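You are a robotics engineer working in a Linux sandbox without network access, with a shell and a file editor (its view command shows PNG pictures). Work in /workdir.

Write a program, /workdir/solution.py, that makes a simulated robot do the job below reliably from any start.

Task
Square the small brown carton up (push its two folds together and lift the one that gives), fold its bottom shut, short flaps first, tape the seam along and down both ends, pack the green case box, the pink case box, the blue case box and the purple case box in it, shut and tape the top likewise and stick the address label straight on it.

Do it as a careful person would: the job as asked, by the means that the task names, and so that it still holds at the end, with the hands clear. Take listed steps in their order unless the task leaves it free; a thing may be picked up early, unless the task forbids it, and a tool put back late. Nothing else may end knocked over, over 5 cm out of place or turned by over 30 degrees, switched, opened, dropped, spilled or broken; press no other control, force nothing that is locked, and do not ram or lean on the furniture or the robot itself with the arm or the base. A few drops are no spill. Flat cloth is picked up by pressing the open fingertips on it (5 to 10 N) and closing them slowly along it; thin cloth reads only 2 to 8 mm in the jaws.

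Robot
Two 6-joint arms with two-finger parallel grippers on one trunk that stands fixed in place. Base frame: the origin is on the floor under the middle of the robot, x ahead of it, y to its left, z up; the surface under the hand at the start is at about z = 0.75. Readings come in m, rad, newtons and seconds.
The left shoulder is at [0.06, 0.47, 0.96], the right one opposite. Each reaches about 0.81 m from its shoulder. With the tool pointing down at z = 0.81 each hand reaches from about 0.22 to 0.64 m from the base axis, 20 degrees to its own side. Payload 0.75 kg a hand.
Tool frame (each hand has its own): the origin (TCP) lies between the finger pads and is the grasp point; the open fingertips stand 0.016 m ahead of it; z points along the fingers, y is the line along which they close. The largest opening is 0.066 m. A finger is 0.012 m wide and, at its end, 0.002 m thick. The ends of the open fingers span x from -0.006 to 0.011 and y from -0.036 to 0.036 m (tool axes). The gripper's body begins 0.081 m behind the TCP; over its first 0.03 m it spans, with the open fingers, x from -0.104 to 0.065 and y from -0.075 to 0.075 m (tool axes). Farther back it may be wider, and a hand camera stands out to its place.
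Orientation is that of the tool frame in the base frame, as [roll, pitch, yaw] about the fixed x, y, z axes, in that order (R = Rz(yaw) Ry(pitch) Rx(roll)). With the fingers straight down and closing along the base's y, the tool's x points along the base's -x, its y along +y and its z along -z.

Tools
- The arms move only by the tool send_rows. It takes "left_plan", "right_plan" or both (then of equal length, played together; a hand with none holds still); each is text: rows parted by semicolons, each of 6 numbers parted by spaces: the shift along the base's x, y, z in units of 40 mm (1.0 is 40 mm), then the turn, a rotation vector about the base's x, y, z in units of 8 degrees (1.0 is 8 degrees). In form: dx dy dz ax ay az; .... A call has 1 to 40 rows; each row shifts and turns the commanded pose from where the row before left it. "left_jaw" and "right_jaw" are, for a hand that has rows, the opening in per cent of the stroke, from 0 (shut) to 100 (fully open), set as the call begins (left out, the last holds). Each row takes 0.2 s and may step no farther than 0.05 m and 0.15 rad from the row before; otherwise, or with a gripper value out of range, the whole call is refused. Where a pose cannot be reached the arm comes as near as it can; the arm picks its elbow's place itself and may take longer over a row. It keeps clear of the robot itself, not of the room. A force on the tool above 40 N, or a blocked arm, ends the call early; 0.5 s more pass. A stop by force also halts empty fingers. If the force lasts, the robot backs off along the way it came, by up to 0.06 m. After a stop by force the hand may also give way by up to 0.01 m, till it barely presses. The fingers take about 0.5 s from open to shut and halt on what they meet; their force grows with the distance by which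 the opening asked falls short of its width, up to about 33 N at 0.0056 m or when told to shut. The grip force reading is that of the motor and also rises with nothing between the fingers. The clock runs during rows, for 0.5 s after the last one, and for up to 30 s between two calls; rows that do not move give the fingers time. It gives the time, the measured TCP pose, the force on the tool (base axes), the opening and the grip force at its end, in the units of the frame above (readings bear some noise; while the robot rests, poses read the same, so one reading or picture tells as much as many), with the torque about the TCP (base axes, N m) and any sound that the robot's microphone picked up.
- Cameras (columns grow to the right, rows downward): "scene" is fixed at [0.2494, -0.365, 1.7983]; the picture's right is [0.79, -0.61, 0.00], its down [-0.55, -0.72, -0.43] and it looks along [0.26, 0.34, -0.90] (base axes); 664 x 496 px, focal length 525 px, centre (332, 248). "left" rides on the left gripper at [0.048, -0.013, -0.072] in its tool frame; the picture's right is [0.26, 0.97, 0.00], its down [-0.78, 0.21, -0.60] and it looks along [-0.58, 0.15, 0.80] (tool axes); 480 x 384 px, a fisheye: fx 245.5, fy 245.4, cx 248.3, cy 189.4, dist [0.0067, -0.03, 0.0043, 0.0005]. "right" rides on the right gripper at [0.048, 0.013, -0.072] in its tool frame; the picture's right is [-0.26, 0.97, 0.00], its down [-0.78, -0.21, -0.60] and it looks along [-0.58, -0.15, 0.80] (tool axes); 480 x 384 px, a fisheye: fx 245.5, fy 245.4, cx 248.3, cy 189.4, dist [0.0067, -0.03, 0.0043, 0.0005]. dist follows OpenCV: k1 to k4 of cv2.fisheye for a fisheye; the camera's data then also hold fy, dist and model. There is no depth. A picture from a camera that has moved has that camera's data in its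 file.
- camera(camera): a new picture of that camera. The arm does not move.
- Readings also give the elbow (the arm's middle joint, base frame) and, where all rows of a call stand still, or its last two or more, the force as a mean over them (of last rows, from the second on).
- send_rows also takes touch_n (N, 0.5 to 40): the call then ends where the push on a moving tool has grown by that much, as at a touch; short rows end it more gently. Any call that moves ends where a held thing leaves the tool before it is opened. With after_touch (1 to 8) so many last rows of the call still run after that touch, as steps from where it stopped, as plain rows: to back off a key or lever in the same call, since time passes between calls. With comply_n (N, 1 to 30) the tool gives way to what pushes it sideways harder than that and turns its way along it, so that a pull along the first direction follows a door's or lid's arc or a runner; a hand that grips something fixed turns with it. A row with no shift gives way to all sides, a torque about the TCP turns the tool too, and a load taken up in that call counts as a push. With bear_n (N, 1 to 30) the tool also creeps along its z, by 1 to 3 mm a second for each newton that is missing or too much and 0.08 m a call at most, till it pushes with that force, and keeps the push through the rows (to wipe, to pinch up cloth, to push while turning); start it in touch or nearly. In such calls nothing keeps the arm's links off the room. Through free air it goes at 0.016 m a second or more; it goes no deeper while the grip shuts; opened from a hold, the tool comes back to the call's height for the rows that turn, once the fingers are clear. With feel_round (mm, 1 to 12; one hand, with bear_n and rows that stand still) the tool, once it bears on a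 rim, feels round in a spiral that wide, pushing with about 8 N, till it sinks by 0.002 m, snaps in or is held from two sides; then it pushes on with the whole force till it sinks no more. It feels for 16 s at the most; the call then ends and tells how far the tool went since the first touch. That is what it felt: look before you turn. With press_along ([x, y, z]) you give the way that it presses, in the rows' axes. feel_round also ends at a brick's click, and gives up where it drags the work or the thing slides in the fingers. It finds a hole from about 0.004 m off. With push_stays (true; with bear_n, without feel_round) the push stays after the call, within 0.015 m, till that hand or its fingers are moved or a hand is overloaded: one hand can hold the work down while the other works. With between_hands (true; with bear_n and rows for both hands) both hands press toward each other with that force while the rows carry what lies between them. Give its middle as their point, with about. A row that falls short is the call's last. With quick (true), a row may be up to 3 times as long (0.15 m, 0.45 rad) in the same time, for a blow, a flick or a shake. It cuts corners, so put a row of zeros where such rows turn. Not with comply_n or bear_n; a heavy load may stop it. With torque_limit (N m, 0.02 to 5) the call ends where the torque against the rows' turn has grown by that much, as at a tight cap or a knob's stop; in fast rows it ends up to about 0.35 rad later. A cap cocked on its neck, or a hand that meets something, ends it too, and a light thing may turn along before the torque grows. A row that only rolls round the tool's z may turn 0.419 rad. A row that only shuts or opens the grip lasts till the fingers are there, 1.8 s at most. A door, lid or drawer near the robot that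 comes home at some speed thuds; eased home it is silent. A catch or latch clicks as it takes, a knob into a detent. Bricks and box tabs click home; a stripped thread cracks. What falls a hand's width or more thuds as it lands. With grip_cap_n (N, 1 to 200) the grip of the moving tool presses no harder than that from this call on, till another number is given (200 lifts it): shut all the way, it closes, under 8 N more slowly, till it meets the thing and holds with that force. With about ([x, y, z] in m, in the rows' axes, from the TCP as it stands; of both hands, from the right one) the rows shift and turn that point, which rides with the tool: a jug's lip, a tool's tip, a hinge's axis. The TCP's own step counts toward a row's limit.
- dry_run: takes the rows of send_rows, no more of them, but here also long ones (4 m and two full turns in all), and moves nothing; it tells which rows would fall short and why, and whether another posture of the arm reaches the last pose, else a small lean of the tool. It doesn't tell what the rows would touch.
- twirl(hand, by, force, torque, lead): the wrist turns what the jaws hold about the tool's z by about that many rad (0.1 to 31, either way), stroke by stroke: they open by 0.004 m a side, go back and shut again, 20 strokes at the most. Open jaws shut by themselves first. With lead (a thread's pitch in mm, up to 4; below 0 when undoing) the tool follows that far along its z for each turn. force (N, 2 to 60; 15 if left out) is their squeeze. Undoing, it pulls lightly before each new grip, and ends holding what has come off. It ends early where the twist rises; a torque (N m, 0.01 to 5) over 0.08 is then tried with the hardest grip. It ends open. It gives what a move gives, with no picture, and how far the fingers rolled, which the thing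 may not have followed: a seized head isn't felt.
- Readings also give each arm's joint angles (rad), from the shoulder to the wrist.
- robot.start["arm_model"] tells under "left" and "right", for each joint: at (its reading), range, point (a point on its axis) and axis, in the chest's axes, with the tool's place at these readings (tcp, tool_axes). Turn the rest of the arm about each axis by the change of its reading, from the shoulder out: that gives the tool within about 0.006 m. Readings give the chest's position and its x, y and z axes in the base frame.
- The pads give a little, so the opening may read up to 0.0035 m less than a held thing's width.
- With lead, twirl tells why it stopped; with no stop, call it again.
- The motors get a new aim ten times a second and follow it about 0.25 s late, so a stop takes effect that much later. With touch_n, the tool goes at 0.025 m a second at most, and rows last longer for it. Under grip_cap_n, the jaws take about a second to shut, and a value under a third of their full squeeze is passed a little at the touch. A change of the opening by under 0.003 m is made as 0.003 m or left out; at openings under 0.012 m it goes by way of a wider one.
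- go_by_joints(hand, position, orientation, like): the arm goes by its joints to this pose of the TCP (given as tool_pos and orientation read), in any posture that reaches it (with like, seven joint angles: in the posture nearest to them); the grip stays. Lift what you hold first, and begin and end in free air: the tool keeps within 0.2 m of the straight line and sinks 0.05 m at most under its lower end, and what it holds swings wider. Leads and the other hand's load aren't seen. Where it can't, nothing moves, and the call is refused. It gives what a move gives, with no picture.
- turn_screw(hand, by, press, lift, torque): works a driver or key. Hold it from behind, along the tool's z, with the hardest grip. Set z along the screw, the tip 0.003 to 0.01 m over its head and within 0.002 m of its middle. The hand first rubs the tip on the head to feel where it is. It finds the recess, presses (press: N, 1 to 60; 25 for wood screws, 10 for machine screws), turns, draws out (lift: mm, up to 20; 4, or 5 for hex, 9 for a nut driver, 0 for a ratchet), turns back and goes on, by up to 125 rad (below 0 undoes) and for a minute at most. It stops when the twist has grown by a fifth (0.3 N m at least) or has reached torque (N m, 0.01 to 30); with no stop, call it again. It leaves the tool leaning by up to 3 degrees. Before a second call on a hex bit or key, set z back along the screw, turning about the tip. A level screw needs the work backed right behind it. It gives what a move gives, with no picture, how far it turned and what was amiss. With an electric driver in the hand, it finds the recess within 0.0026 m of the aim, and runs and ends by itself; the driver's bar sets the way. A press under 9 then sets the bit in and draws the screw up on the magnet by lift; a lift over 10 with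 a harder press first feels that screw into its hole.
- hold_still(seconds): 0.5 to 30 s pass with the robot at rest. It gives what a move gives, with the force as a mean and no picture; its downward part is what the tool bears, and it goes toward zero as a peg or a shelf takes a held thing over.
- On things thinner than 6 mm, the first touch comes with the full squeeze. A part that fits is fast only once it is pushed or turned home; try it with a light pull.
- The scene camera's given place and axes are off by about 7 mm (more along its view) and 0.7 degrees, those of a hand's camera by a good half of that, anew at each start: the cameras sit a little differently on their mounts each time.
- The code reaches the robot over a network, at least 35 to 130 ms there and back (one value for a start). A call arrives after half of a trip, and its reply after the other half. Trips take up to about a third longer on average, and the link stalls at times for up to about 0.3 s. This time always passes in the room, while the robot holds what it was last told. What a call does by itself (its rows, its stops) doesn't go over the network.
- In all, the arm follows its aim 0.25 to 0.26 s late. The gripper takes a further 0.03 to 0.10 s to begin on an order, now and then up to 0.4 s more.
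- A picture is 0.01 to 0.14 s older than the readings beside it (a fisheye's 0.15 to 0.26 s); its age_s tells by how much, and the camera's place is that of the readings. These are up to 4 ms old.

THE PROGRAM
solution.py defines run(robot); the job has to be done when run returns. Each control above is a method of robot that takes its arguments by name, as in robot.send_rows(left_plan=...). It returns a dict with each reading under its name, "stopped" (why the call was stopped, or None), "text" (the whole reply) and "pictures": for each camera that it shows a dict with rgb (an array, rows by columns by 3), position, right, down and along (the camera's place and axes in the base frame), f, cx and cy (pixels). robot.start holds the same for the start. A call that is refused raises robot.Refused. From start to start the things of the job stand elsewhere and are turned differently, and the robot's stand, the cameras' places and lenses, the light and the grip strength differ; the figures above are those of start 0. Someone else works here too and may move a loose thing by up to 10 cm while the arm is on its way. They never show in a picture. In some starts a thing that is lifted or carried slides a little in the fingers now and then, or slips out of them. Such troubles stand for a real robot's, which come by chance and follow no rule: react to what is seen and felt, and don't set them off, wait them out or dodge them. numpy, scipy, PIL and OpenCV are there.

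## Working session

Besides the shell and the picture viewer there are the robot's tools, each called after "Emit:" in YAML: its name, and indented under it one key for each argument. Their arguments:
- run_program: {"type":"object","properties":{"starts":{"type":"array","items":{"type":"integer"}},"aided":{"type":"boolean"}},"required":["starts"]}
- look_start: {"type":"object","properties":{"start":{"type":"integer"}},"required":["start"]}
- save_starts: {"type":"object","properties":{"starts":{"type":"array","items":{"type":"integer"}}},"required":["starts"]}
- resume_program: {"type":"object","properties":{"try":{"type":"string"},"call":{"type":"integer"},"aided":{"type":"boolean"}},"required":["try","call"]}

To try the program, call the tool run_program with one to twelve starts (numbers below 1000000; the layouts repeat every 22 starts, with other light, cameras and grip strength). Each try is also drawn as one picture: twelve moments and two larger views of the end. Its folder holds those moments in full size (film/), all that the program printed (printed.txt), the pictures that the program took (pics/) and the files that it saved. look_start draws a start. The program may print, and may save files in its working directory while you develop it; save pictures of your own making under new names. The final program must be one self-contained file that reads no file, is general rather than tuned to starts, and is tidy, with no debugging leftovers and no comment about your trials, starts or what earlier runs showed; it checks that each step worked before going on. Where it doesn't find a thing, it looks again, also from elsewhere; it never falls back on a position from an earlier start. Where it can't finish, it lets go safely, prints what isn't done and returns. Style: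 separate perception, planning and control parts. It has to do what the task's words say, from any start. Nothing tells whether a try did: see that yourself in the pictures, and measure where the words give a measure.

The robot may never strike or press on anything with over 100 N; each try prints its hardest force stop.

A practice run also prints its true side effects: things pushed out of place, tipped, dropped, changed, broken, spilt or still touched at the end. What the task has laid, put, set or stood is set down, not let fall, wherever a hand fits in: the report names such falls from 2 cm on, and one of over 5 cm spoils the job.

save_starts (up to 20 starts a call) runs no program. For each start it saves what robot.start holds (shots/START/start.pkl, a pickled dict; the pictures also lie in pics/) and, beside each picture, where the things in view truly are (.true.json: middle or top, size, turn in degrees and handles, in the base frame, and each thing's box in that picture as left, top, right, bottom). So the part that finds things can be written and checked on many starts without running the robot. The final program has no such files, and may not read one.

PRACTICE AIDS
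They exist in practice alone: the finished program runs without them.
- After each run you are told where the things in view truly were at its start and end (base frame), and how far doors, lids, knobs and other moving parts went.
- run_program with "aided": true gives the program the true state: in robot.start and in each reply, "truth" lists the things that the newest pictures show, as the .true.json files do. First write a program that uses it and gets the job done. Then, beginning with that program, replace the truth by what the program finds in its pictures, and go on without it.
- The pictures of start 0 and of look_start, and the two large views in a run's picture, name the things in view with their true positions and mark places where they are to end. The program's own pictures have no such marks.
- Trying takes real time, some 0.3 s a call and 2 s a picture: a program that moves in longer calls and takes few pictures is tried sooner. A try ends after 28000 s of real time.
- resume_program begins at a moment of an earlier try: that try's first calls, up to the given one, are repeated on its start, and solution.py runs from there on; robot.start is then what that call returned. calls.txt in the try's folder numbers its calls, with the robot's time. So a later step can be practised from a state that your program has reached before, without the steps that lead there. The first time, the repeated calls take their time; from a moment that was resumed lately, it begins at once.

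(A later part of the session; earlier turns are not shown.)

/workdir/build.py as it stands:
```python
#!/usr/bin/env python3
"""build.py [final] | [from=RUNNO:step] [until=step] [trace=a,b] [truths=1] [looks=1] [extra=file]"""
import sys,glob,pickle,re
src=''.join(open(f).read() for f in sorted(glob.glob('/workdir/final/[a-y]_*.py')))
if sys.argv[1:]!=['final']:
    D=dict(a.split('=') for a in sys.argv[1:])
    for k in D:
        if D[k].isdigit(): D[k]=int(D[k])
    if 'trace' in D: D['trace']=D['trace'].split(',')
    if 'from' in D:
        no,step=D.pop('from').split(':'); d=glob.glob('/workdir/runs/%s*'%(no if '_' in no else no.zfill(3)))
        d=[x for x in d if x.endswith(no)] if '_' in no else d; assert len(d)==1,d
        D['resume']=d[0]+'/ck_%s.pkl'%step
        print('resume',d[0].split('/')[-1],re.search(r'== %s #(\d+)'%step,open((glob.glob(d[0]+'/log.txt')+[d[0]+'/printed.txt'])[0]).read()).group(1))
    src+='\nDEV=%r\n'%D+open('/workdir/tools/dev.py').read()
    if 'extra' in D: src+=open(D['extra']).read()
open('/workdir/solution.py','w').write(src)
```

```bash
cd /workdir && cat tools/dev.py && cat tools/ends.py && ./build.py troubles=10
```

```text
# ---------------- development hooks ----------------
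import pickle as _pk, os as _os, glob as _gl, traceback as _tb, time as _tm, io as _io
np.set_printoptions(precision=3,suppress=True,linewidth=200)
_print=print
def print(*a,**k):
    t=' '.join(map(str,a))
    if DEV.get('mock'): return _print(t)
    open('log.txt','a').write(t+'\n')
    if DEV.get('loud') or t.startswith(('FAILED','Trouble','Not done','END')): _print(t[:260])
class _Proxy:
    def __init__(s,r,n): s.r=r; s.n=n; s.start=r.start; s.Refused=r.Refused; s.truth={}; s.fresh=[]; s.last=r.start; s.pics=0
    def __getattr__(s,k):
        f=getattr(s.r,k)
        def call(**a):
            s.n+=1; r=f(**a)
            if 'time_s' in r: s.last=r
            if r.get('truth') is not None and k=='camera':
                t=r['truth']; s.fresh=t['things'] if isinstance(t,dict) else t; s.truth.update({x['name']:x for x in s.fresh})
            if r.get('stopped'): print('  #%d STOP %s'%(s.n,str(r['stopped'])[:90]))
            if r.get('heard') and DEV.get('heard',1): print('  #%d heard %s'%(s.n,r['heard']))
            return r
        return call
class _P(_pk.Pickler):
    def persistent_id(s,o):
        if isinstance(o,_Proxy): return 'robot'
        if isinstance(o,View): return 'none'
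        if isinstance(o,type) and globals().get(o.__name__) is o: return 'class '+o.__name__
class _U(_pk.Unpickler):
    def persistent_load(s,k): return s.robot if k=='robot' else None if k=='none' else globals()[k[6:]]
def true_carton(fresh):
    T={t['name'][19:]:t for t in fresh if 'carton' in t['name']}; A=[];B=[]
    for n,t in T.items():
        if n.endswith('flap') and 'pivot' in t:
            s,e=n.split()[:2]; e=1 if e=='top' else -1
            A.append({'front':(0,-.085,.0505*e),'back':(0,.085,.0505*e),'left':(.12,0,.047*e),'right':(-.12,0,.047*e)}[s]); B.append(t['pivot'])
    th=[T[k]['now'] for k in ('left wall','right wall') if k in T]+[180-T[k]['now'] for k in ('back wall',) if k in T]
    fl=lambda e:' '.join('%.0f'%T[k]['now'] if k in T else '?' for k in ['%s %s flap'%(s,e) for s in ('left','front','right','back')])
    o='th %s bot %s top %s'%(th[:1],fl('bottom'),fl('top'))
    if len(A)>2 and th:
        A=np.array(A); A[:,0]-=A[:,1]*cos(th[0]); A[:,1]*=sin(th[0]); B=np.array(B); R=Rotation.align_vectors(B-B.mean(0),A-A.mean(0))[0].as_matrix(); c=B.mean(0)-R@A.mean(0)
        o='%s yaw %.1f t %s '%(np.round(c*1e3).astype(int),math.degrees(math.atan2(-R[0,0],R[1,0])),np.round(R[:,2],2))+o
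    elif '' in T: o='front %s yaw %s tilt %s '%(T['']['centre'],T['']['yaw']+90,T['']['tilt'])+(o if th else '')
    return o
def report(job,tag='',shoot=True,things=True):
    p=job.body.robot; w=job.world
    if DEV.get('mock'): return
    if shoot: p.camera(camera='scene')
    if 'carton' in w:
        c=Carton(w['carton']); print('   %s est %s yaw %.1f roll %.0f sh %.1f up %s'%(tag,np.round(c.middle*1e3).astype(int),c.yaw,c.roll,c.shear,np.round(c.upper).astype(int)))
    if p.fresh:
        print('   %s tru %s'%(tag,true_carton(p.fresh)))
        T={t['name']:t for t in p.fresh}; o=[]
        for n in COLOURS:
            t=T.get(n+' case box')
            if t and n in w: e=w[n][:3]-t['centre']; o.append('%s %.0f %.0f %.0f'%(n[:2],*e[:2]*1e3,wrap(w[n][3]-t['yaw'],180)))
        if things and o: print('   box err',' | '.join(o))
def where(job,tag=''):
    b=job.body; o='   #%d %s'%(b.robot.n,tag); I=lambda v:' '.join('%d'%round(x) for x in v)
    for h,a in b.arms.items():
        if np.abs(a.goal-PARKED[h]).max()>0.01: o+=' |%s tip %s e(%s) F(%s) g%.1f'%(h[0].upper(),I(tip_of(a.pose)*1e3),I((tip_of(a.pose)-tip_of(a.wanted))*1e3),I(b.robot.last[h+'_contact_force']),a.gap*1e3)
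    print(o)
def _wrap_moves(job):
    if not DEV.get('trace'): return
    for fn in ('move','settle'):
        def make(f,fn):
            def g(self,*a,**k):
                import sys; fr=sys._getframe(1)
                try: return f(self,*a,**k)
                finally:
                    if job.tracing and fr.f_code.co_name not in ('travel','look_from'):
                        where(job,'%s:%d%s'%(fr.f_code.co_name,fr.f_lineno,fn[0]*(fn!='move')))
                        if DEV.get('truths') and fn=='move' and not DEV.get('mock'):
                            self.robot.camera(camera=DEV['truths'] if DEV['truths']!=1 else 'scene'); t=true_carton(self.robot.fresh)
                            if t!=getattr(job,'_t',''): print('        ',t)
                            job._t=t
            return g
        setattr(Body,fn,make(getattr(Body,fn),fn))
def _wrap_looks(job):
    f=Scout.look
    def g(self,camera,sought=None):
        v=f(self,camera,sought)
        if DEV.get('looks') or any(x is False and (camera=='scene' or n in (sought,'carton')) for n,x in v.items()): print('   #%d look %s'%(self.body.robot.n,camera),' '.join(n[:3]+{True:'+',False:'!',None:'?'}[x] for n,x in v.items() if DEV.get('looks') or x is False))
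        if DEV.get('keep',1) and self.view is not None:
            _pk.dump(({**self.world.__dict__,'rim':None},self.view.given,self.view.fix,camera,{h:a.reading for h,a in self.body.arms.items()}),open('look%03d.pkl'%self.body.robot.n,'wb'))
            img=np.ascontiguousarray(self.view.rgb[...,::-1]); sh=Shape.joined([self.world.shape(n) for n in self.world.things]); e=Edges(self.view,sh,self.view.fix)
            if len(e.panel):
                for p in self.view.project(e.points(sh)): cv2.circle(img,tuple(np.round(p*8).astype(int)),6,(0,0,255),-1,cv2.LINE_AA,3)
            cv2.imwrite('look%03d.jpg'%self.body.robot.n,img)
        return v
    Scout.look=g
def upgrade(job):
    w=job.world; job.boxes.packed=list(getattr(job.boxes,'packed',()))
    if w.wall==NEAREST_WALL: w.wall=(w['gun'] if 'gun' in w else job.taping.gun_place)[1]-WALL_BEYOND_GUN
    for c in COLOURS:
        if c in w and len(w.things[c][0])==6: w.things[c]=(np.r_[w.things[c][0],.054],w.things[c][1])
    job.taping.taped=set(getattr(job.taping,'taped',())); job.taping.sealed=set(getattr(job.taping,'sealed',()))
    job.labelling.__dict__.setdefault('laid',getattr(job.labelling,'stuck',False))
    l=job.body.arms['right'].load
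    if l is not None and l.name=='gun': l.shape=GUN; l.rest=Taping._raised(job.taping.gripped_at)
class _End(BaseException): pass
def run(robot):
    proxy=_Proxy(robot,0); job=Job(proxy)
    if DEV.get('resume'):
        u=_U(open(DEV['resume'],'rb')); u.robot=proxy; proxy.n,name,state=u.load()
        for k,v in state.items():
            if k not in ('attempt','tracing'):
                if k in job.__dict__ and hasattr(v,'__dict__'): v.__dict__.update({a:b for a,b in job.__dict__[k].__dict__.items() if a not in v.__dict__})
                job.__dict__[k]=v
        upgrade(job)
        if DEV.get('fresh',1): job.tries.clear()
    job.tracing=False; _wrap_moves(job); _wrap_looks(job); plain=Job.attempt; seen=collections.Counter()
    if 'dev_setup' in globals(): dev_setup(job)
    def attempt(self,name,step):
        if name in ('box down','park'): return plain(self,name,step)
        key=name.replace(' ','_'); job.tracing=any(k==key or k==name.split()[-1]==name.replace('top ','').replace('bottom ','') for k in DEV.get('trace') or ()); t0=_tm.process_time()
        if 'dev_'+key in globals(): step=lambda:globals()['dev_'+key](job)
        def told():
            try: step()
            except Exception as e:
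                tb=_tb.extract_tb(e.__traceback__); at=' < '.join('%s:%d'%(f.name,f.lineno) for f in tb[:0:-1][:4])
                if not isinstance(e,(Trouble,proxy.Refused)) or DEV.get('mock'): print('FAILED',name,'#%d'%proxy.n,repr(e),at); raise _End
                print('   at #%d'%proxy.n,at); where(job); job.tracing=False; report(job,things=0); job.troubles=getattr(job,'troubles',0)+1
                if job.troubles>DEV.get('troubles',5): print('FAILED',name,'#%d'%proxy.n,repr(e)); raise _End
                raise
        plain(self,name,told); seen[key]+=1; tag=key+str(seen[key])*(seen[key]>1)
        if not DEV.get('mock'):
            job.tracing=False
            if not job.upset: report(job,things=DEV.get('boxes',0))
            _P(open('ck_%s.pkl'%tag,'wb')).dump((proxy.n,name,{k:v for k,v in job.__dict__.items() if k!='troubles'}))
            print('== %s #%d t%.0f'%(tag,proxy.n,proxy.last['time_s']))
        if DEV.get('until') in (tag,key.split('_')[-1]*(not key.startswith('slide'))): raise _End
    Job.attempt=attempt
    try: job.work(); DEV.get('mock') or print('END #%d t%.0f skew %s'%(proxy.n,proxy.last['time_s'],job.labelling.skew and round(job.labelling.skew,1)))
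    except _End: pass
    return job

_tape_on=tape_on
def tape_on(view,carton,face):
    r=_tape_on(view,carton,face); DEV.get('mock') or print('   tape',view.camera,face,None if r is None else round(float(r),3)); return r
_recognise=World.recognise
def _rec(self,views,states,spread):
    k,c=_recognise(self,views,states,spread)
    if k: print('   recognised',k,len(views),np.round(c.numbers[:10],2))
    return k,c
World.recognise=_rec
"""ends.py RUN [starts]: per start: wall B/A after bottom, wall B/A after top, packed carton, final scene"""
import sys,glob,re,cv2,numpy as np,pickle
exec(open('/workdir/tools/F.py').read())
rows=[]
for d in sorted(glob.glob('/workdir/runs/%s_start*'%sys.argv[1]),key=lambda d:int(d.split('start')[-1])):
    if len(sys.argv)>2 and d.split('start')[-1] not in sys.argv[2:]: continue
    cam=[int(l.split()[0]) for l in open(d+'/calls.txt') if l.split()[0].isdigit() and 'camera' in l]
    pics=sorted(glob.glob(d+'/pics/*.png'),key=lambda f:int(os.path.basename(f).split('_')[0]))
    log=open(d+'/log.txt').read(); ims=[]
    def num(tag):
        m=re.findall(r'== %s\d* #(\d+)'%tag,log); return int(m[-1]) if m else None
    num_of=lambda f:int(os.path.basename(f).split('_')[0])
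    off=num_of(pics[-1])-cam[-1]
    for tag in ('bottom_inspect','top_inspect'):
        n=num(tag)
        for c in ('left','right'):
            f=[f for f in pics if c in os.path.basename(f) and n and num_of(f)<=n+off]
            ims.append(cv2.rotate(cv2.imread(f[-1]),cv2.ROTATE_180)[144:384,60:420] if f else np.zeros((240,360,3),np.uint8))
    for tag in ('slide_to_top_short','label'):
        n=num(tag); f=[f for f in pics if 'scene' in f and n and num_of(f)<=n+off]
        if not f: ims.append(np.zeros((240,240,3),np.uint8)); continue
        p=loadpic(f[-1]); P=(np.array([.43,-.1 if tag!='label' else -.16,.83])-p['position'])@np.column_stack([p['right'],p['down'],p['along']]); c=P[:2]/P[2]*p['f']+[p['cx'],p['cy']]; s=int(.36*p['f']/P[2])
        ims.append(cv2.resize(cv2.getRectSubPix(cv2.imread(f[-1]),(s,s),tuple(c)),(240,240),interpolation=cv2.INTER_CUBIC))
    r=cv2.resize(np.hstack(ims),None,fx=.75,fy=.75,interpolation=cv2.INTER_AREA); cv2.putText(r,d.split('start')[-1],(4,16),0,.6,(0,0,255),2); rows.append(r)
cv2.imwrite('/workdir/view/a.png',np.vstack(rows))
```

Emit:
run_program:
  starts: [3,1,2,10]
  aided: true

```text
start 3: the program ran to its end; ended at 1525 s after 803 calls; force stops 0; side effects: none; picture: runs/100_start3/film.png
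truly, at the start (base frame, m): small brown carton middle [0.437, -0.069, 0.752], turned -93.0 degrees; green case box middle [0.385, 0.203, 0.769], turned 4.0 degrees; small brown carton inside top [0.392, -0.067, 0.838], turned -93.0 degrees; pink case box middle [0.504, 0.169, 0.769], turned -90.0 degrees; blue case box middle [0.62, 0.096, 0.769], turned 49.0 degrees; purple case box middle [0.657, -0.251, 0.769], turned 134.0 degrees; address label middle [0.652, 0.243, 0.825], turned -73.0 degrees; small brown carton back bottom flap middle [0.334, -0.234, 0.762], turned to 0.0 degrees (shut 90.0, open 0.0); small brown carton front bottom flap middle [0.343, -0.064, 0.752], turned to 0.0 degrees (shut 90.0, open 0.0); small brown carton left bottom flap middle [0.349, -0.029, 0.759], turned to 0.0 degrees (shut 90.0, open 0.0); small brown carton back wall middle [0.428, -0.239, 0.762], turned to 178.0 degrees (shut 90.0, open 0.0); small brown carton left wall middle [0.439, -0.034, 0.759], turned to 2.0 degrees (shut 90.0, open 0.0); small brown carton back top flap middle [0.522, -0.244, 0.762], turned to 0.0 degrees (shut 90.0, open 0.0); small brown carton front top flap middle [0.531, -0.074, 0.752], turned to 0.0 degrees (shut 90.0, open 0.0); small brown carton left top flap middle [0.529, -0.039, 0.759], turned to 0.0 degrees (shut 90.0, open 0.0)
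truly, at the end (base frame, m): small brown carton middle [0.486, -0.089, 0.802], turned -38.0 degrees; address label middle [0.408, -0.192, 0.855], turned -127.0 degrees
truly, parts that move: small brown carton back bottom flap turns from 90 (shut) to 0 (open) degrees: 0 at the start, -3.6 to 90.3 on the way, 90 at the end; small brown carton front bottom flap turns from 90 (shut) to 0 (open) degrees: 0 at the start, 0 to 90.3 on the way, 90 at the end; small brown carton left bottom flap turns from 90 (shut) to 0 (open) degrees: 0 at the start, 0 to 136.6 on the way, 89.7 at the end; small brown carton back wall turns from 90 (shut) to 0 (open) degrees: 178 at the start, 45 to 178 on the way, 92.2 at the end; small brown carton left wall turns from 90 (shut) to 0 (open) degrees: 2 at the start, 2 to 135 on the way, 87.8 at the end; small brown carton back top flap turns from 90 (shut) to 0 (open) degrees: 0 at the start, -1 to 90.3 on the way, 90.2 at the end; small brown carton front top flap turns from 90 (shut) to 0 (open) degrees: 0 at the start, -0.3 to 90.3 on the way, 90.2 at the end; small brown carton left top flap turns from 90 (shut) to 0 (open) degrees: 0 at the start, -0.2 to 127.9 on the way, 90 at the end
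END #803 t1525 skew 0.8

start 1: the program ran to its end; ended at 1527 s after 802 calls; force stops 0; side effects: none; picture: runs/100_start1/film.png
truly, at the start (base frame, m): green case box middle [0.346, 0.102, 0.769], turned -41.0 degrees; small brown carton inside top [0.435, -0.085, 0.838], turned -90.0 degrees; pink case box middle [0.376, 0.24, 0.769], turned 170.0 degrees; blue case box middle [0.487, 0.139, 0.769], turned 90.0 degrees; purple case box middle [0.692, -0.273, 0.769], turned -83.0 degrees; address label middle [0.625, 0.16, 0.825], turned -90.0 degrees; small brown carton back bottom flap middle [0.386, -0.255, 0.762], turned to 0.0 degrees (shut 90.0, open 0.0); small brown carton front bottom flap middle [0.386, -0.085, 0.752], turned to 0.0 degrees (shut 90.0, open 0.0); small brown carton back wall middle [0.48, -0.255, 0.762], turned to 178.0 degrees (shut 90.0, open 0.0); small brown carton left bottom flap middle [0.39, -0.05, 0.759], turned to 0.0 degrees (shut 90.0, open 0.0); small brown carton left wall middle [0.48, -0.05, 0.759], turned to 2.0 degrees (shut 90.0, open 0.0); small brown carton back top flap middle [0.574, -0.255, 0.762], turned to 0.0 degrees (shut 90.0, open 0.0); small brown carton front top flap middle [0.574, -0.085, 0.752], turned to 0.0 degrees (shut 90.0, open 0.0); small brown carton left top flap middle [0.57, -0.05, 0.759], turned to 0.0 degrees (shut 90.0, open 0.0); red tape gun middle [0.499, -0.503, 0.779], turned 5.0 degrees; label feeder middle [0.651, 0.16, 0.787], turned -90.0 degrees
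truly, at the end (base frame, m): small brown carton middle [0.481, -0.082, 0.802], turned -36.0 degrees; address label middle [0.402, -0.19, 0.855], turned -126.0 degrees; red tape gun middle [0.492, -0.501, 0.779], turned 2.0 degrees
truly, parts that move: small brown carton back bottom flap turns from 90 (shut) to 0 (open) degrees: 0 at the start, -4.6 to 90.3 on the way, 90 at the end; small brown carton front bottom flap turns from 90 (shut) to 0 (open) degrees: 0 at the start, 0 to 90.3 on the way, 90 at the end; small brown carton back wall turns from 90 (shut) to 0 (open) degrees: 178 at the start, 45 to 178 on the way, 92.2 at the end; small brown carton left bottom flap turns from 90 (shut) to 0 (open) degrees: 0 at the start, 0 to 136.3 on the way, 89.7 at the end; small brown carton left wall turns from 90 (shut) to 0 (open) degrees: 2 at the start, 2 to 135 on the way, 87.8 at the end; small brown carton back top flap turns from 90 (shut) to 0 (open) degrees: 0 at the start, -0.4 to 90.3 on the way, 90.2 at the end; small brown carton front top flap turns from 90 (shut) to 0 (open) degrees: 0 at the start, -1 to 90.3 on the way, 90.2 at the end; small brown carton left top flap turns from 90 (shut) to 0 (open) degrees: 0 at the start, 0 to 122.4 on the way, 90 at the end
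END #802 t1527 skew -0.2

start 2: the program ran to its end; ended at 1646 s after 880 calls; force stops 0; side effects: none; picture: runs/100_start2/film.png
truly, at the start (base frame, m): green case box middle [0.392, 0.154, 0.769], turned 98.0 degrees; small brown carton inside top [0.427, -0.042, 0.838], turned -107.0 degrees; pink case box middle [0.309, 0.292, 0.769], turned 46.0 degrees; blue case box middle [0.506, 0.171, 0.769], turned 63.0 degrees; purple case box middle [0.628, -0.281, 0.769], turned 67.0 degrees; address label middle [0.65, 0.155, 0.825], turned -60.0 degrees; small brown carton back bottom flap middle [0.331, -0.191, 0.762], turned to 0.0 degrees (shut 90.0, open 0.0); small brown carton front bottom flap middle [0.38, -0.028, 0.752], turned to 0.0 degrees (shut 90.0, open 0.0); small brown carton left bottom flap middle [0.394, 0.004, 0.759], turned to 0.0 degrees (shut 90.0, open 0.0); small brown carton back wall middle [0.421, -0.218, 0.762], turned to 178.0 degrees (shut 90.0, open 0.0); small brown carton left wall middle [0.48, -0.022, 0.759], turned to 2.0 degrees (shut 90.0, open 0.0); small brown carton back top flap middle [0.511, -0.245, 0.762], turned to 0.0 degrees (shut 90.0, open 0.0); small brown carton front top flap middle [0.56, -0.082, 0.752], turned to 0.0 degrees (shut 90.0, open 0.0); small brown carton left top flap middle [0.566, -0.048, 0.759], turned to 0.0 degrees (shut 90.0, open 0.0); label feeder middle [0.673, 0.168, 0.787], turned -60.0 degrees
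truly, at the end (base frame, m): small brown carton middle [0.481, -0.085, 0.802], turned -35.0 degrees; address label middle [0.406, -0.191, 0.855], turned -126.0 degrees; red tape gun middle [0.447, -0.453, 0.779], turned 7.0 degrees
truly, parts that move: small brown carton back bottom flap turns from 90 (shut) to 0 (open) degrees: 0 at the start, -4.3 to 90.3 on the way, 90 at the end; small brown carton front bottom flap turns from 90 (shut) to 0 (open) degrees: 0 at the start, -1.5 to 90.3 on the way, 90 at the end; small brown carton left bottom flap turns from 90 (shut) to 0 (open) degrees: 0 at the start, 0 to 135.2 on the way, 89.7 at the end; small brown carton back wall turns from 90 (shut) to 0 (open) degrees: 178 at the start, 45 to 178 on the way, 92.2 at the end; small brown carton left wall turns from 90 (shut) to 0 (open) degrees: 2 at the start, 2 to 135 on the way, 87.8 at the end; small brown carton back top flap turns from 90 (shut) to 0 (open) degrees: 0 at the start, 0 to 90.3 on the way, 90.2 at the end; small brown carton front top flap turns from 90 (shut) to 0 (open) degrees: 0 at the start, -0.4 to 90.3 on the way, 90.2 at the end; small brown carton left top flap turns from 90 (shut) to 0 (open) degrees: 0 at the start, 0 to 127.4 on the way, 89.9 at the end
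END #880 t1646 skew -0.7

start 10: the program ran to its end; ended at 1508 s after 783 calls; force stops 0; side effects: none; picture: runs/100_start10/film.png
truly, at the start (base frame, m): small brown carton middle [0.494, -0.047, 0.752], turned -98.0 degrees; green case box middle [0.376, 0.189, 0.769], turned -57.0 degrees; small brown carton inside top [0.45, -0.041, 0.838], turned -98.0 degrees; pink case box middle [0.411, 0.342, 0.769], turned 22.0 degrees; blue case box middle [0.493, 0.157, 0.769], turned -77.0 degrees; purple case box middle [0.672, -0.129, 0.769], turned 75.0 degrees; address label middle [0.607, 0.192, 0.825], turned -71.0 degrees; small brown carton front bottom flap middle [0.401, -0.034, 0.752], turned to 0.0 degrees (shut 90.0, open 0.0); small brown carton left bottom flap middle [0.409, 0.0, 0.759], turned to 0.0 degrees (shut 90.0, open 0.0); small brown carton back bottom flap middle [0.379, -0.203, 0.762], turned to 0.0 degrees (shut 90.0, open 0.0); small brown carton right bottom flap middle [0.378, -0.238, 0.755], turned to -0.0 degrees (shut 90.0, open 0.0); small brown carton left wall middle [0.499, -0.012, 0.759], turned to 2.0 degrees (shut 90.0, open 0.0); small brown carton back wall middle [0.472, -0.215, 0.762], turned to 178.0 degrees (shut 90.0, open 0.0); small brown carton front top flap middle [0.587, -0.059, 0.752], turned to 0.0 degrees (shut 90.0, open 0.0); small brown carton left top flap middle [0.588, -0.023, 0.759], turned to 0.0 degrees (shut 90.0, open 0.0); small brown carton back top flap middle [0.565, -0.227, 0.762], turned to 0.0 degrees (shut 90.0, open 0.0)
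truly, at the end (base frame, m): small brown carton middle [0.483, -0.087, 0.802], turned -36.0 degrees; address label middle [0.406, -0.191, 0.855], turned -127.0 degrees
truly, parts that move: small brown carton front bottom flap turns from 90 (shut) to 0 (open) degrees: 0 at the start, 0 to 90.3 on the way, 90 at the end; small brown carton left bottom flap turns from 90 (shut) to 0 (open) degrees: 0 at the start, 0 to 136.3 on the way, 89.7 at the end; small brown carton back bottom flap turns from 90 (shut) to 0 (open) degrees: 0 at the start, -5.7 to 90.3 on the way, 90.1 at the end; small brown carton right bottom flap turns from 90 (shut) to 0 (open) degrees: -0 at the start, -0 to 136.4 on the way, 89.7 at the end; small brown carton left wall turns from 90 (shut) to 0 (open) degrees: 2 at the start, 2 to 135 on the way, 87.8 at the end; small brown carton back wall turns from 90 (shut) to 0 (open) degrees: 178 at the start, 45 to 178 on the way, 92.2 at the end; small brown carton front top flap turns from 90 (shut) to 0 (open) degrees: 0 at the start, -0.4 to 90.3 on the way, 90.2 at the end; small brown carton left top flap turns from 90 (shut) to 0 (open) degrees: 0 at the start, 0 to 127.9 on the way, 90 at the end
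END #783 t1507 skew 0.5
```

```bash
cd /workdir && for s in 3 1 2 10; do echo "-- $s"; grep -E "^== |tape (left|right|scene)|Trouble|STOP" runs/100_start$s/log.txt | sed -E 's/ #[0-9]+ t[0-9]+//; s/^== //' | tr '\n' ' ' | tr -s ' '; echo; done; python3 tools/ends.py 100
```

```text
-- 3
survey clear_green clear_pink clear_pink2 flat clear_blue clear_purple clear_blue2 clear_blue3 square stand bottom_short bottom_fork bottom_long slide_to_bottom_tape gun bottom_tape gun_back tape scene top 1.0 tape left 0 0.06 tape left top 1.0 tape right 2 0.062 tape right top None bottom_inspect slide_to_flip flip green pink blue purple slide_to_top_short top_short top_fork top_long #648 STOP stopped in row 5 (right hand): the held thing left the tool; the commanded pose is now the slide_to_top_tape gun2 top_tape gun_back2 tape scene top 1.0 tape left 0 0.084 tape left top 1.0 tape right 2 0.084 tape right top None top_inspect peel label label_inspect 
-- 1
survey clear_pink clear_blue clear_green flat clear_purple clear_purple2 clear_purple3 square stand bottom_short bottom_fork bottom_long slide_to_bottom_tape gun bottom_tape gun_back tape scene top 1.0 tape left 0 0.058 tape left top 1.0 tape right 2 0.062 tape right top None bottom_inspect slide_to_flip flip green pink blue purple slide_to_top_short top_short top_fork top_long #646 STOP stopped in row 5 (right hand): the held thing left the tool; the commanded pose is now the slide_to_top_tape gun2 top_tape gun_back2 tape scene top 1.0 tape left 0 0.084 tape left top 1.0 tape right 2 0.084 tape right top None top_inspect peel label label_inspect 
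-- 2
survey clear_pink clear_blue clear_green flat flat2 flat3 clear_purple clear_purple2 square stand bottom_short bottom_fork bottom_long slide_to_bottom_tape gun bottom_tape gun_back tape scene top 1.0 tape left 0 0.06 tape left top None tape right 2 0.062 tape right top None bottom_inspect slide_to_flip flip green pink blue purple slide_to_top_short top_short top_fork top_long slide_to_top_tape gun2 top_tape top_tape2 gun_back2 tape scene top 1.0 tape left 0 0.084 tape left top 1.0 tape right 2 0.084 tape right top None top_inspect peel label label_inspect 
-- 10
survey clear_pink clear_pink2 clear_green clear_blue flat flat2 clear_purple clear_purple2 square stand bottom_short bottom_fork bottom_long slide_to_bottom_tape gun bottom_tape gun_back tape scene top 1.0 tape left 0 0.06 tape left top 1.0 tape right 2 0.062 tape right top None bottom_inspect slide_to_flip flip green pink blue purple slide_to_top_short top_short top_fork top_long slide_to_top_tape gun2 top_tape gun_back2 tape scene top 1.0 tape left 0 0.084 tape left top 1.0 tape right 2 0.084 tape right top None top_inspect peel label label_inspect 
```

View /workdir/view/a.png

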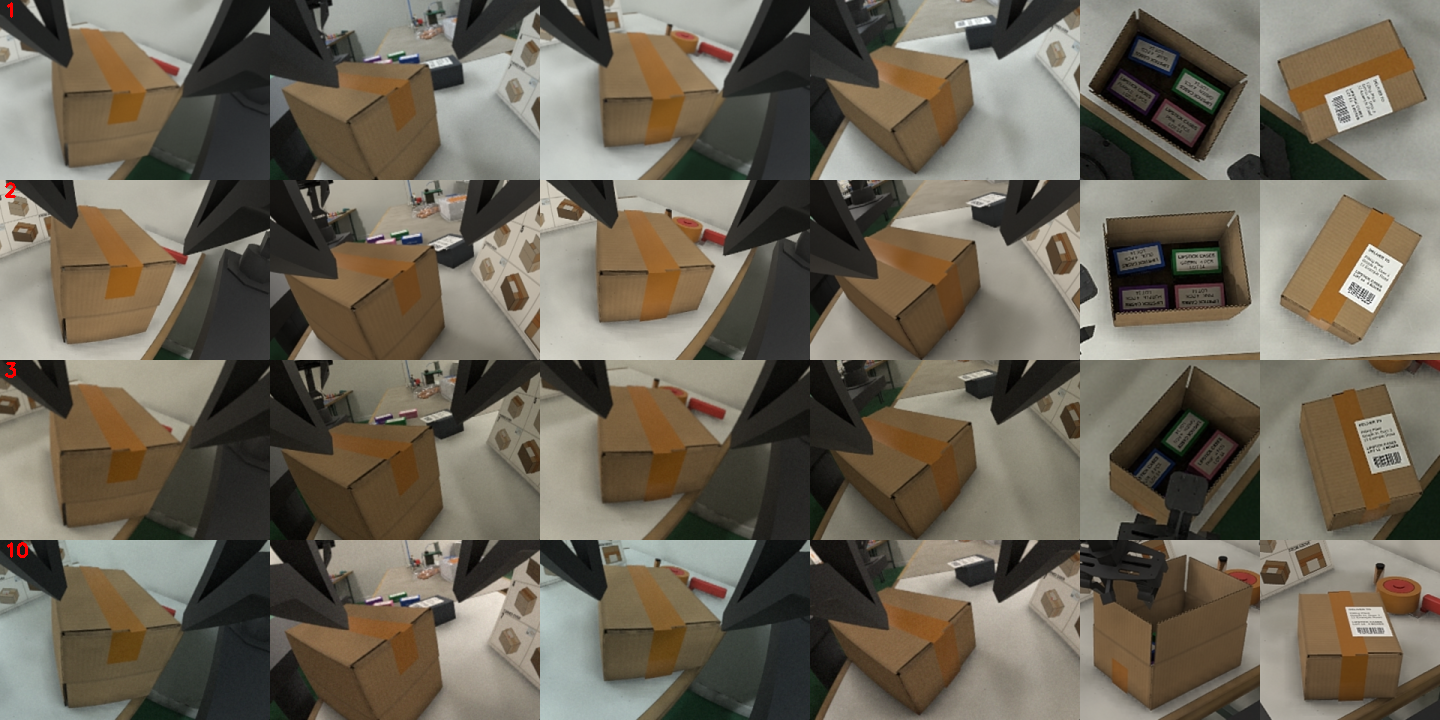

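Emit:
run_program:
  starts: [11,12,13,14,15,16]
  aided: true

```text
start 11: the program ran to its end; ended at 1753 s after 967 calls; force stops 0; side effects: none; picture: runs/101_start11/film.png
truly, at the start (base frame, m): small brown carton middle [0.437, -0.079, 0.752], turned -72.0 degrees; green case box middle [0.424, 0.127, 0.769], turned 76.0 degrees; small brown carton inside top [0.394, -0.092, 0.838], turned -72.0 degrees; pink case box middle [0.428, 0.249, 0.769], turned 7.0 degrees; blue case box middle [0.56, 0.272, 0.769], turned -70.0 degrees; purple case box middle [0.692, -0.267, 0.769], turned 123.0 degrees; address label middle [0.609, 0.129, 0.825], turned -114.0 degrees; small brown carton left bottom flap middle [0.341, -0.073, 0.759], turned to 0.0 degrees (shut 90.0, open 0.0); small brown carton front bottom flap middle [0.348, -0.107, 0.752], turned to 0.0 degrees (shut 90.0, open 0.0); small brown carton left wall middle [0.426, -0.045, 0.759], turned to 2.0 degrees (shut 90.0, open 0.0); label feeder middle [0.633, 0.119, 0.787], turned -114.0 degrees; small brown carton left top flap middle [0.512, -0.018, 0.759], turned to 0.0 degrees (shut 90.0, open 0.0); small brown carton back bottom flap middle [0.399, -0.269, 0.762], turned to 0.0 degrees (shut 90.0, open 0.0); small brown carton front top flap middle [0.526, -0.05, 0.752], turned to 0.0 degrees (shut 90.0, open 0.0); small brown carton back wall middle [0.488, -0.241, 0.762], turned to 178.0 degrees (shut 90.0, open 0.0)
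truly, at the end (base frame, m): small brown carton middle [0.479, -0.085, 0.802], turned -35.0 degrees; address label middle [0.406, -0.195, 0.855], turned -125.0 degrees; red tape gun middle [0.487, -0.51, 0.779], turned 4.0 degrees; small brown carton back top flap middle [0.409, -0.195, 0.853], turned to 90.2 degrees (shut 90.0, open 0.0)
truly, parts that move: small brown carton left bottom flap turns from 90 (shut) to 0 (open) degrees: 0 at the start, 0 to 136 on the way, 89.7 at the end; small brown carton front bottom flap turns from 90 (shut) to 0 (open) degrees: 0 at the start, 0 to 90.3 on the way, 90 at the end; small brown carton left wall turns from 90 (shut) to 0 (open) degrees: 2 at the start, 2 to 135 on the way, 87.8 at the end; small brown carton left top flap turns from 90 (shut) to 0 (open) degrees: 0 at the start, 0 to 125.8 on the way, 89.9 at the end; small brown carton back bottom flap turns from 90 (shut) to 0 (open) degrees: 0 at the start, -4 to 90.3 on the way, 90 at the end; small brown carton front top flap turns from 90 (shut) to 0 (open) degrees: 0 at the start, -0.5 to 90.3 on the way, 90.2 at the end; small brown carton back wall turns from 90 (shut) to 0 (open) degrees: 178 at the start, 45 to 178 on the way, 92.2 at the end; small brown carton back top flap turns from 90 (shut) to 0 (open) degrees: 0 at the start, 0 to 90.3 on the way, 90.2 at the end
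END #967 t1752 skew -0.4

start 12: the program ran to its end; ended at 232 s after 152 calls; force stops 0; side effects: order blue is still touched; picture: runs/101_start12/film.png
truly, at the start (base frame, m): green case box middle [0.321, 0.163, 0.769], turned 154.0 degrees; small brown carton inside top [0.424, -0.045, 0.838], turned -100.0 degrees; pink case box middle [0.347, 0.341, 0.769], turned 16.0 degrees; blue case box middle [0.507, 0.17, 0.769], turned -122.0 degrees; purple case box middle [0.644, -0.156, 0.769], turned 162.0 degrees; address label middle [0.654, 0.166, 0.825], turned -104.0 degrees; small brown carton front bottom flap middle [0.375, -0.037, 0.752], turned to 0.0 degrees (shut 90.0, open 0.0); small brown carton back bottom flap middle [0.345, -0.204, 0.762], turned to 0.0 degrees (shut 90.0, open 0.0); small brown carton left bottom flap middle [0.385, -0.003, 0.759], turned to 0.0 degrees (shut 90.0, open 0.0); small brown carton back wall middle [0.438, -0.22, 0.762], turned to 178.0 degrees (shut 90.0, open 0.0); small brown carton left wall middle [0.474, -0.019, 0.759], turned to 2.0 degrees (shut 90.0, open 0.0); small brown carton front top flap middle [0.56, -0.07, 0.752], turned to 0.0 degrees (shut 90.0, open 0.0); small brown carton left top flap middle [0.562, -0.035, 0.759], turned to 0.0 degrees (shut 90.0, open 0.0); small brown carton back top flap middle [0.53, -0.237, 0.762], turned to 0.0 degrees (shut 90.0, open 0.0); red tape gun middle [0.449, -0.453, 0.779], turned 5.0 degrees; label feeder middle [0.679, 0.159, 0.787], turned -104.0 degrees
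truly, at the end (base frame, m): small brown carton middle [0.468, -0.053, 0.752], turned -100.0 degrees; green case box middle [0.404, 0.56, 0.769], turned -166.0 degrees; small brown carton inside top [0.424, -0.045, 0.838], turned -100.0 degrees; pink case box middle [0.402, 0.442, 0.769], turned -5.0 degrees; blue case box middle [0.511, 0.131, 1.035], turned -122.0 degrees; purple case box middle [0.644, -0.156, 0.769], turned 162.0 degrees; address label middle [0.654, 0.166, 0.825], turned -104.0 degrees; label feeder middle [0.679, 0.159, 0.787], turned -104.0 degrees; small brown carton left wall middle [0.474, -0.019, 0.759], turned to 2.0 degrees (shut 90.0, open 0.0); small brown carton left top flap middle [0.562, -0.035, 0.759], turned to 0.0 degrees (shut 90.0, open 0.0); small brown carton left bottom flap middle [0.385, -0.003, 0.759], turned to 0.0 degrees (shut 90.0, open 0.0); small brown carton front top flap middle [0.56, -0.07, 0.752], turned to 0.0 degrees (shut 90.0, open 0.0); small brown carton front bottom flap middle [0.375, -0.037, 0.752], turned to 0.0 degrees (shut 90.0, open 0.0); red tape gun middle [0.449, -0.453, 0.779], turned 5.0 degrees
truly, parts that move: small brown carton front bottom flap turns from 90 (shut) to 0 (open) degrees: 0 at the start, 0 to 0 on the way, 0 at the end; small brown carton back bottom flap turns from 90 (shut) to 0 (open) degrees: 0 at the start, 0 to 0 on the way, 0 at the end; small brown carton left bottom flap turns from 90 (shut) to 0 (open) degrees: 0 at the start, 0 to 0 on the way, 0 at the end; small brown carton back wall turns from 90 (shut) to 0 (open) degrees: 178 at the start, 178 to 178 on the way, 178 at the end; small brown carton left wall turns from 90 (shut) to 0 (open) degrees: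 2 at the start, 2 to 2 on the way, 2 at the end; small brown carton front top flap turns from 90 (shut) to 0 (open) degrees: 0 at the start, 0 to 0 on the way, 0 at the end; small brown carton left top flap turns from 90 (shut) to 0 (open) degrees: 0 at the start, 0 to 0 on the way, 0 at the end; small brown carton back top flap turns from 90 (shut) to 0 (open) degrees: 0 at the start, 0 to 0 on the way, 0 at the end
Trouble at "clear blue": the blue box was not gripped
Trouble at "clear blue": the left hand has no room for the next move
Trouble at "recover": the left hand has no room for the next move
Trouble at "recover": the left hand has no room for the next move
Trouble at "recover": the left hand has no room for the next move
Trouble at "recover": the left hand has no room for the next move
Trouble at "recover": the left hand has no room for the next move
Trouble at "recover": the left hand has no room for the next move
Trouble at "recover": the left hand has no room for the next move
Trouble at "recover": the left hand has no room for the next move
FAILED recover #152 NoRoom('the left hand has no room for the next move')

start 13: the program ran to its end; ended at 1721 s after 865 calls; force stops 0; side effects: none; picture: runs/101_start13/film.png
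truly, at the start (base frame, m): small brown carton middle [0.418, -0.082, 0.752], turned -75.0 degrees; green case box middle [0.511, 0.144, 0.769], turned -108.0 degrees; small brown carton inside top [0.374, -0.094, 0.838], turned -75.0 degrees; pink case box middle [0.373, 0.13, 0.769], turned -22.0 degrees; blue case box middle [0.533, 0.284, 0.769], turned -180.0 degrees; purple case box middle [0.701, -0.221, 0.769], turned -95.0 degrees; address label middle [0.65, 0.098, 0.825], turned -105.0 degrees; small brown carton back bottom flap middle [0.371, -0.27, 0.762], turned to 0.0 degrees (shut 90.0, open 0.0); small brown carton back wall middle [0.462, -0.246, 0.762], turned to 178.0 degrees (shut 90.0, open 0.0); small brown carton front bottom flap middle [0.327, -0.106, 0.752], turned to 0.0 degrees (shut 90.0, open 0.0); small brown carton left bottom flap middle [0.322, -0.071, 0.759], turned to 0.0 degrees (shut 90.0, open 0.0); small brown carton left wall middle [0.408, -0.048, 0.759], turned to 2.0 degrees (shut 90.0, open 0.0); small brown carton back top flap middle [0.552, -0.221, 0.762], turned to 0.0 degrees (shut 90.0, open 0.0); small brown carton front top flap middle [0.508, -0.057, 0.752], turned to 0.0 degrees (shut 90.0, open 0.0); small brown carton left top flap middle [0.495, -0.025, 0.759], turned to 0.0 degrees (shut 90.0, open 0.0); label feeder middle [0.675, 0.091, 0.787], turned -105.0 degrees
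truly, at the end (base frame, m): small brown carton middle [0.482, -0.095, 0.802], turned -36.0 degrees; address label middle [0.406, -0.201, 0.855], turned -126.0 degrees
truly, parts that move: small brown carton back bottom flap turns from 90 (shut) to 0 (open) degrees: 0 at the start, -1 to 90.3 on the way, 90 at the end; small brown carton back wall turns from 90 (shut) to 0 (open) degrees: 178 at the start, 45 to 178 on the way, 92.2 at the end; small brown carton front bottom flap turns from 90 (shut) to 0 (open) degrees: 0 at the start, 0 to 90.3 on the way, 90 at the end; small brown carton left bottom flap turns from 90 (shut) to 0 (open) degrees: 0 at the start, 0 to 135.6 on the way, 89.7 at the end; small brown carton left wall turns from 90 (shut) to 0 (open) degrees: 2 at the start, 2 to 135 on the way, 87.8 at the end; small brown carton back top flap turns from 90 (shut) to 0 (open) degrees: 0 at the start, 0 to 90.3 on the way, 90.3 at the end; small brown carton front top flap turns from 90 (shut) to 0 (open) degrees: 0 at the start, -0.4 to 90.3 on the way, 90.2 at the end; small brown carton left top flap turns from 90 (shut) to 0 (open) degrees: 0 at the start, 0 to 126 on the way, 90 at the end
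Trouble at "stand": the carton is not where it was
END #865 t1720 skew -0.6

start 14: the program ran to its end; ended at 1706 s after 916 calls; force stops 0; side effects: none; picture: runs/101_start14/film.png
truly, at the start (base frame, m): small brown carton middle [0.397, -0.079, 0.752], turned -85.0 degrees; green case box middle [0.372, 0.122, 0.769], turned -8.0 degrees; small brown carton inside top [0.353, -0.083, 0.838], turned -85.0 degrees; pink case box middle [0.373, 0.234, 0.769], turned -117.0 degrees; blue case box middle [0.524, 0.132, 0.769], turned -166.0 degrees; purple case box middle [0.609, -0.181, 0.769], turned 92.0 degrees; address label middle [0.673, 0.134, 0.825], turned -110.0 degrees; small brown carton left bottom flap middle [0.305, -0.052, 0.759], turned to 0.0 degrees (shut 90.0, open 0.0); small brown carton front bottom flap middle [0.304, -0.088, 0.752], turned to 0.0 degrees (shut 90.0, open 0.0); small brown carton left wall middle [0.394, -0.044, 0.759], turned to 2.0 degrees (shut 90.0, open 0.0); small brown carton back bottom flap middle [0.319, -0.257, 0.762], turned to 0.0 degrees (shut 90.0, open 0.0); small brown carton back wall middle [0.412, -0.249, 0.762], turned to 178.0 degrees (shut 90.0, open 0.0); small brown carton left top flap middle [0.484, -0.036, 0.759], turned to 0.0 degrees (shut 90.0, open 0.0); small brown carton front top flap middle [0.491, -0.071, 0.752], turned to 0.0 degrees (shut 90.0, open 0.0); small brown carton back top flap middle [0.506, -0.24, 0.762], turned to 0.0 degrees (shut 90.0, open 0.0)
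truly, at the end (base frame, m): small brown carton middle [0.481, -0.089, 0.802], turned -37.0 degrees; address label middle [0.405, -0.192, 0.855], turned -127.0 degrees
truly, parts that move: small brown carton left bottom flap turns from 90 (shut) to 0 (open) degrees: 0 at the start, 0 to 135.6 on the way, 89.7 at the end; small brown carton front bottom flap turns from 90 (shut) to 0 (open) degrees: 0 at the start, 0 to 90.3 on the way, 90 at the end; small brown carton left wall turns from 90 (shut) to 0 (open) degrees: 2 at the start, 2 to 135 on the way, 87.8 at the end; small brown carton back bottom flap turns from 90 (shut) to 0 (open) degrees: 0 at the start, -3.6 to 90.3 on the way, 90 at the end; small brown carton back wall turns from 90 (shut) to 0 (open) degrees: 178 at the start, 45 to 178 on the way, 92.2 at the end; small brown carton left top flap turns from 90 (shut) to 0 (open) degrees: 0 at the start, -0.7 to 125 on the way, 90 at the end; small brown carton front top flap turns from 90 (shut) to 0 (open) degrees: 0 at the start, -0.6 to 90.3 on the way, 90.2 at the end; small brown carton back top flap turns from 90 (shut) to 0 (open) degrees: 0 at the start, 0 to 90.3 on the way, 90.3 at the end
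END #916 t1705 skew 0.2

start 15: the program ran to its end; ended at 1617 s after 855 calls; force stops 0; side effects: none; picture: runs/101_start15/film.png
truly, at the start (base frame, m): small brown carton middle [0.411, -0.038, 0.752], turned -85.0 degrees; green case box middle [0.324, 0.158, 0.769], turned -41.0 degrees; small brown carton inside top [0.367, -0.042, 0.838], turned -85.0 degrees; pink case box middle [0.325, 0.305, 0.769], turned 165.0 degrees; blue case box middle [0.479, 0.199, 0.769], turned -59.0 degrees; purple case box middle [0.632, -0.219, 0.769], turned -74.0 degrees; address label middle [0.647, 0.123, 0.825], turned -58.0 degrees; small brown carton front bottom flap middle [0.318, -0.046, 0.752], turned to 0.0 degrees (shut 90.0, open 0.0); small brown carton left bottom flap middle [0.318, -0.011, 0.759], turned to 0.0 degrees (shut 90.0, open 0.0); small brown carton back bottom flap middle [0.332, -0.215, 0.762], turned to 0.0 degrees (shut 90.0, open 0.0); small brown carton left wall middle [0.408, -0.003, 0.759], turned to 2.0 degrees (shut 90.0, open 0.0); small brown carton back wall middle [0.426, -0.207, 0.762], turned to 178.0 degrees (shut 90.0, open 0.0); small brown carton left top flap middle [0.498, 0.005, 0.759], turned to 0.0 degrees (shut 90.0, open 0.0); small brown carton front top flap middle [0.505, -0.03, 0.752], turned to 0.0 degrees (shut 90.0, open 0.0); small brown carton back top flap middle [0.519, -0.199, 0.762], turned to 0.0 degrees (shut 90.0, open 0.0); label feeder middle [0.669, 0.137, 0.787], turned -58.0 degrees
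truly, at the end (base frame, m): small brown carton middle [0.478, -0.087, 0.802], turned -36.0 degrees; address label middle [0.402, -0.19, 0.855], turned -126.0 degrees; red tape gun middle [0.447, -0.448, 0.779], turned 7.0 degrees
truly, parts that move: small brown carton front bottom flap turns from 90 (shut) to 0 (open) degrees: 0 at the start, 0 to 90.3 on the way, 90 at the end; small brown carton left bottom flap turns from 90 (shut) to 0 (open) degrees: 0 at the start, 0 to 135.8 on the way, 89.7 at the end; small brown carton back bottom flap turns from 90 (shut) to 0 (open) degrees: 0 at the start, -4.5 to 90.3 on the way, 90 at the end; small brown carton left wall turns from 90 (shut) to 0 (open) degrees: 2 at the start, 2 to 135 on the way, 87.8 at the end; small brown carton back wall turns from 90 (shut) to 0 (open) degrees: 178 at the start, 45 to 178 on the way, 92.2 at the end; small brown carton left top flap turns from 90 (shut) to 0 (open) degrees: 0 at the start, 0 to 127.9 on the way, 89.9 at the end; small brown carton front top flap turns from 90 (shut) to 0 (open) degrees: 0 at the start, 0 to 90.3 on the way, 90.2 at the end; small brown carton back top flap turns from 90 (shut) to 0 (open) degrees: 0 at the start, -0.1 to 90.3 on the way, 90.2 at the end
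END #855 t1616 skew -0.6

start 16: the program ran to its end; ended at 1793 s after 933 calls; force stops 0; side effects: none; picture: runs/101_start16/film.png
truly, at the start (base frame, m): green case box middle [0.39, 0.063, 0.769], turned 2.0 degrees; small brown carton inside top [0.415, -0.173, 0.838], turned -90.0 degrees; pink case box middle [0.453, 0.234, 0.769], turned -22.0 degrees; blue case box middle [0.534, 0.054, 0.769], turned -83.0 degrees; purple case box middle [0.717, -0.238, 0.769], turned 101.0 degrees; address label middle [0.625, 0.11, 0.825], turned -90.0 degrees; small brown carton left bottom flap middle [0.369, -0.138, 0.759], turned to 0.0 degrees (shut 90.0, open 0.0); small brown carton front bottom flap middle [0.365, -0.173, 0.752], turned to 0.0 degrees (shut 90.0, open 0.0); small brown carton left wall middle [0.459, -0.138, 0.759], turned to 2.0 degrees (shut 90.0, open 0.0); small brown carton back bottom flap middle [0.366, -0.343, 0.762], turned to 0.0 degrees (shut 90.0, open 0.0); small brown carton left top flap middle [0.549, -0.138, 0.759], turned to 0.0 degrees (shut 90.0, open 0.0); small brown carton back wall middle [0.46, -0.343, 0.762], turned to 178.0 degrees (shut 90.0, open 0.0); small brown carton front top flap middle [0.553, -0.173, 0.752], turned to 0.0 degrees (shut 90.0, open 0.0); small brown carton back top flap middle [0.553, -0.343, 0.762], turned to 0.0 degrees (shut 90.0, open 0.0)
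truly, at the end (base frame, m): small brown carton middle [0.478, -0.086, 0.802], turned -36.0 degrees; address label middle [0.407, -0.193, 0.855], turned -126.0 degrees
truly, parts that move: small brown carton left bottom flap turns from 90 (shut) to 0 (open) degrees: 0 at the start, 0 to 137 on the way, 89.7 at the end; small brown carton front bottom flap turns from 90 (shut) to 0 (open) degrees: 0 at the start, -0.6 to 90.3 on the way, 90 at the end; small brown carton left wall turns from 90 (shut) to 0 (open) degrees: 2 at the start, 2 to 135 on the way, 87.8 at the end; small brown carton back bottom flap turns from 90 (shut) to 0 (open) degrees: 0 at the start, -3.2 to 90.3 on the way, 90 at the end; small brown carton left top flap turns from 90 (shut) to 0 (open) degrees: 0 at the start, 0 to 123.4 on the way, 90 at the end; small brown carton back wall turns from 90 (shut) to 0 (open) degrees: 178 at the start, 45 to 178 on the way, 92.2 at the end; small brown carton front top flap turns from 90 (shut) to 0 (open) degrees: 0 at the start, -0.3 to 90.3 on the way, 90.2 at the end; small brown carton back top flap turns from 90 (shut) to 0 (open) degrees: 0 at the start, 0 to 90.3 on the way, 90.2 at the end
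END #933 t1792 skew -0.5
```

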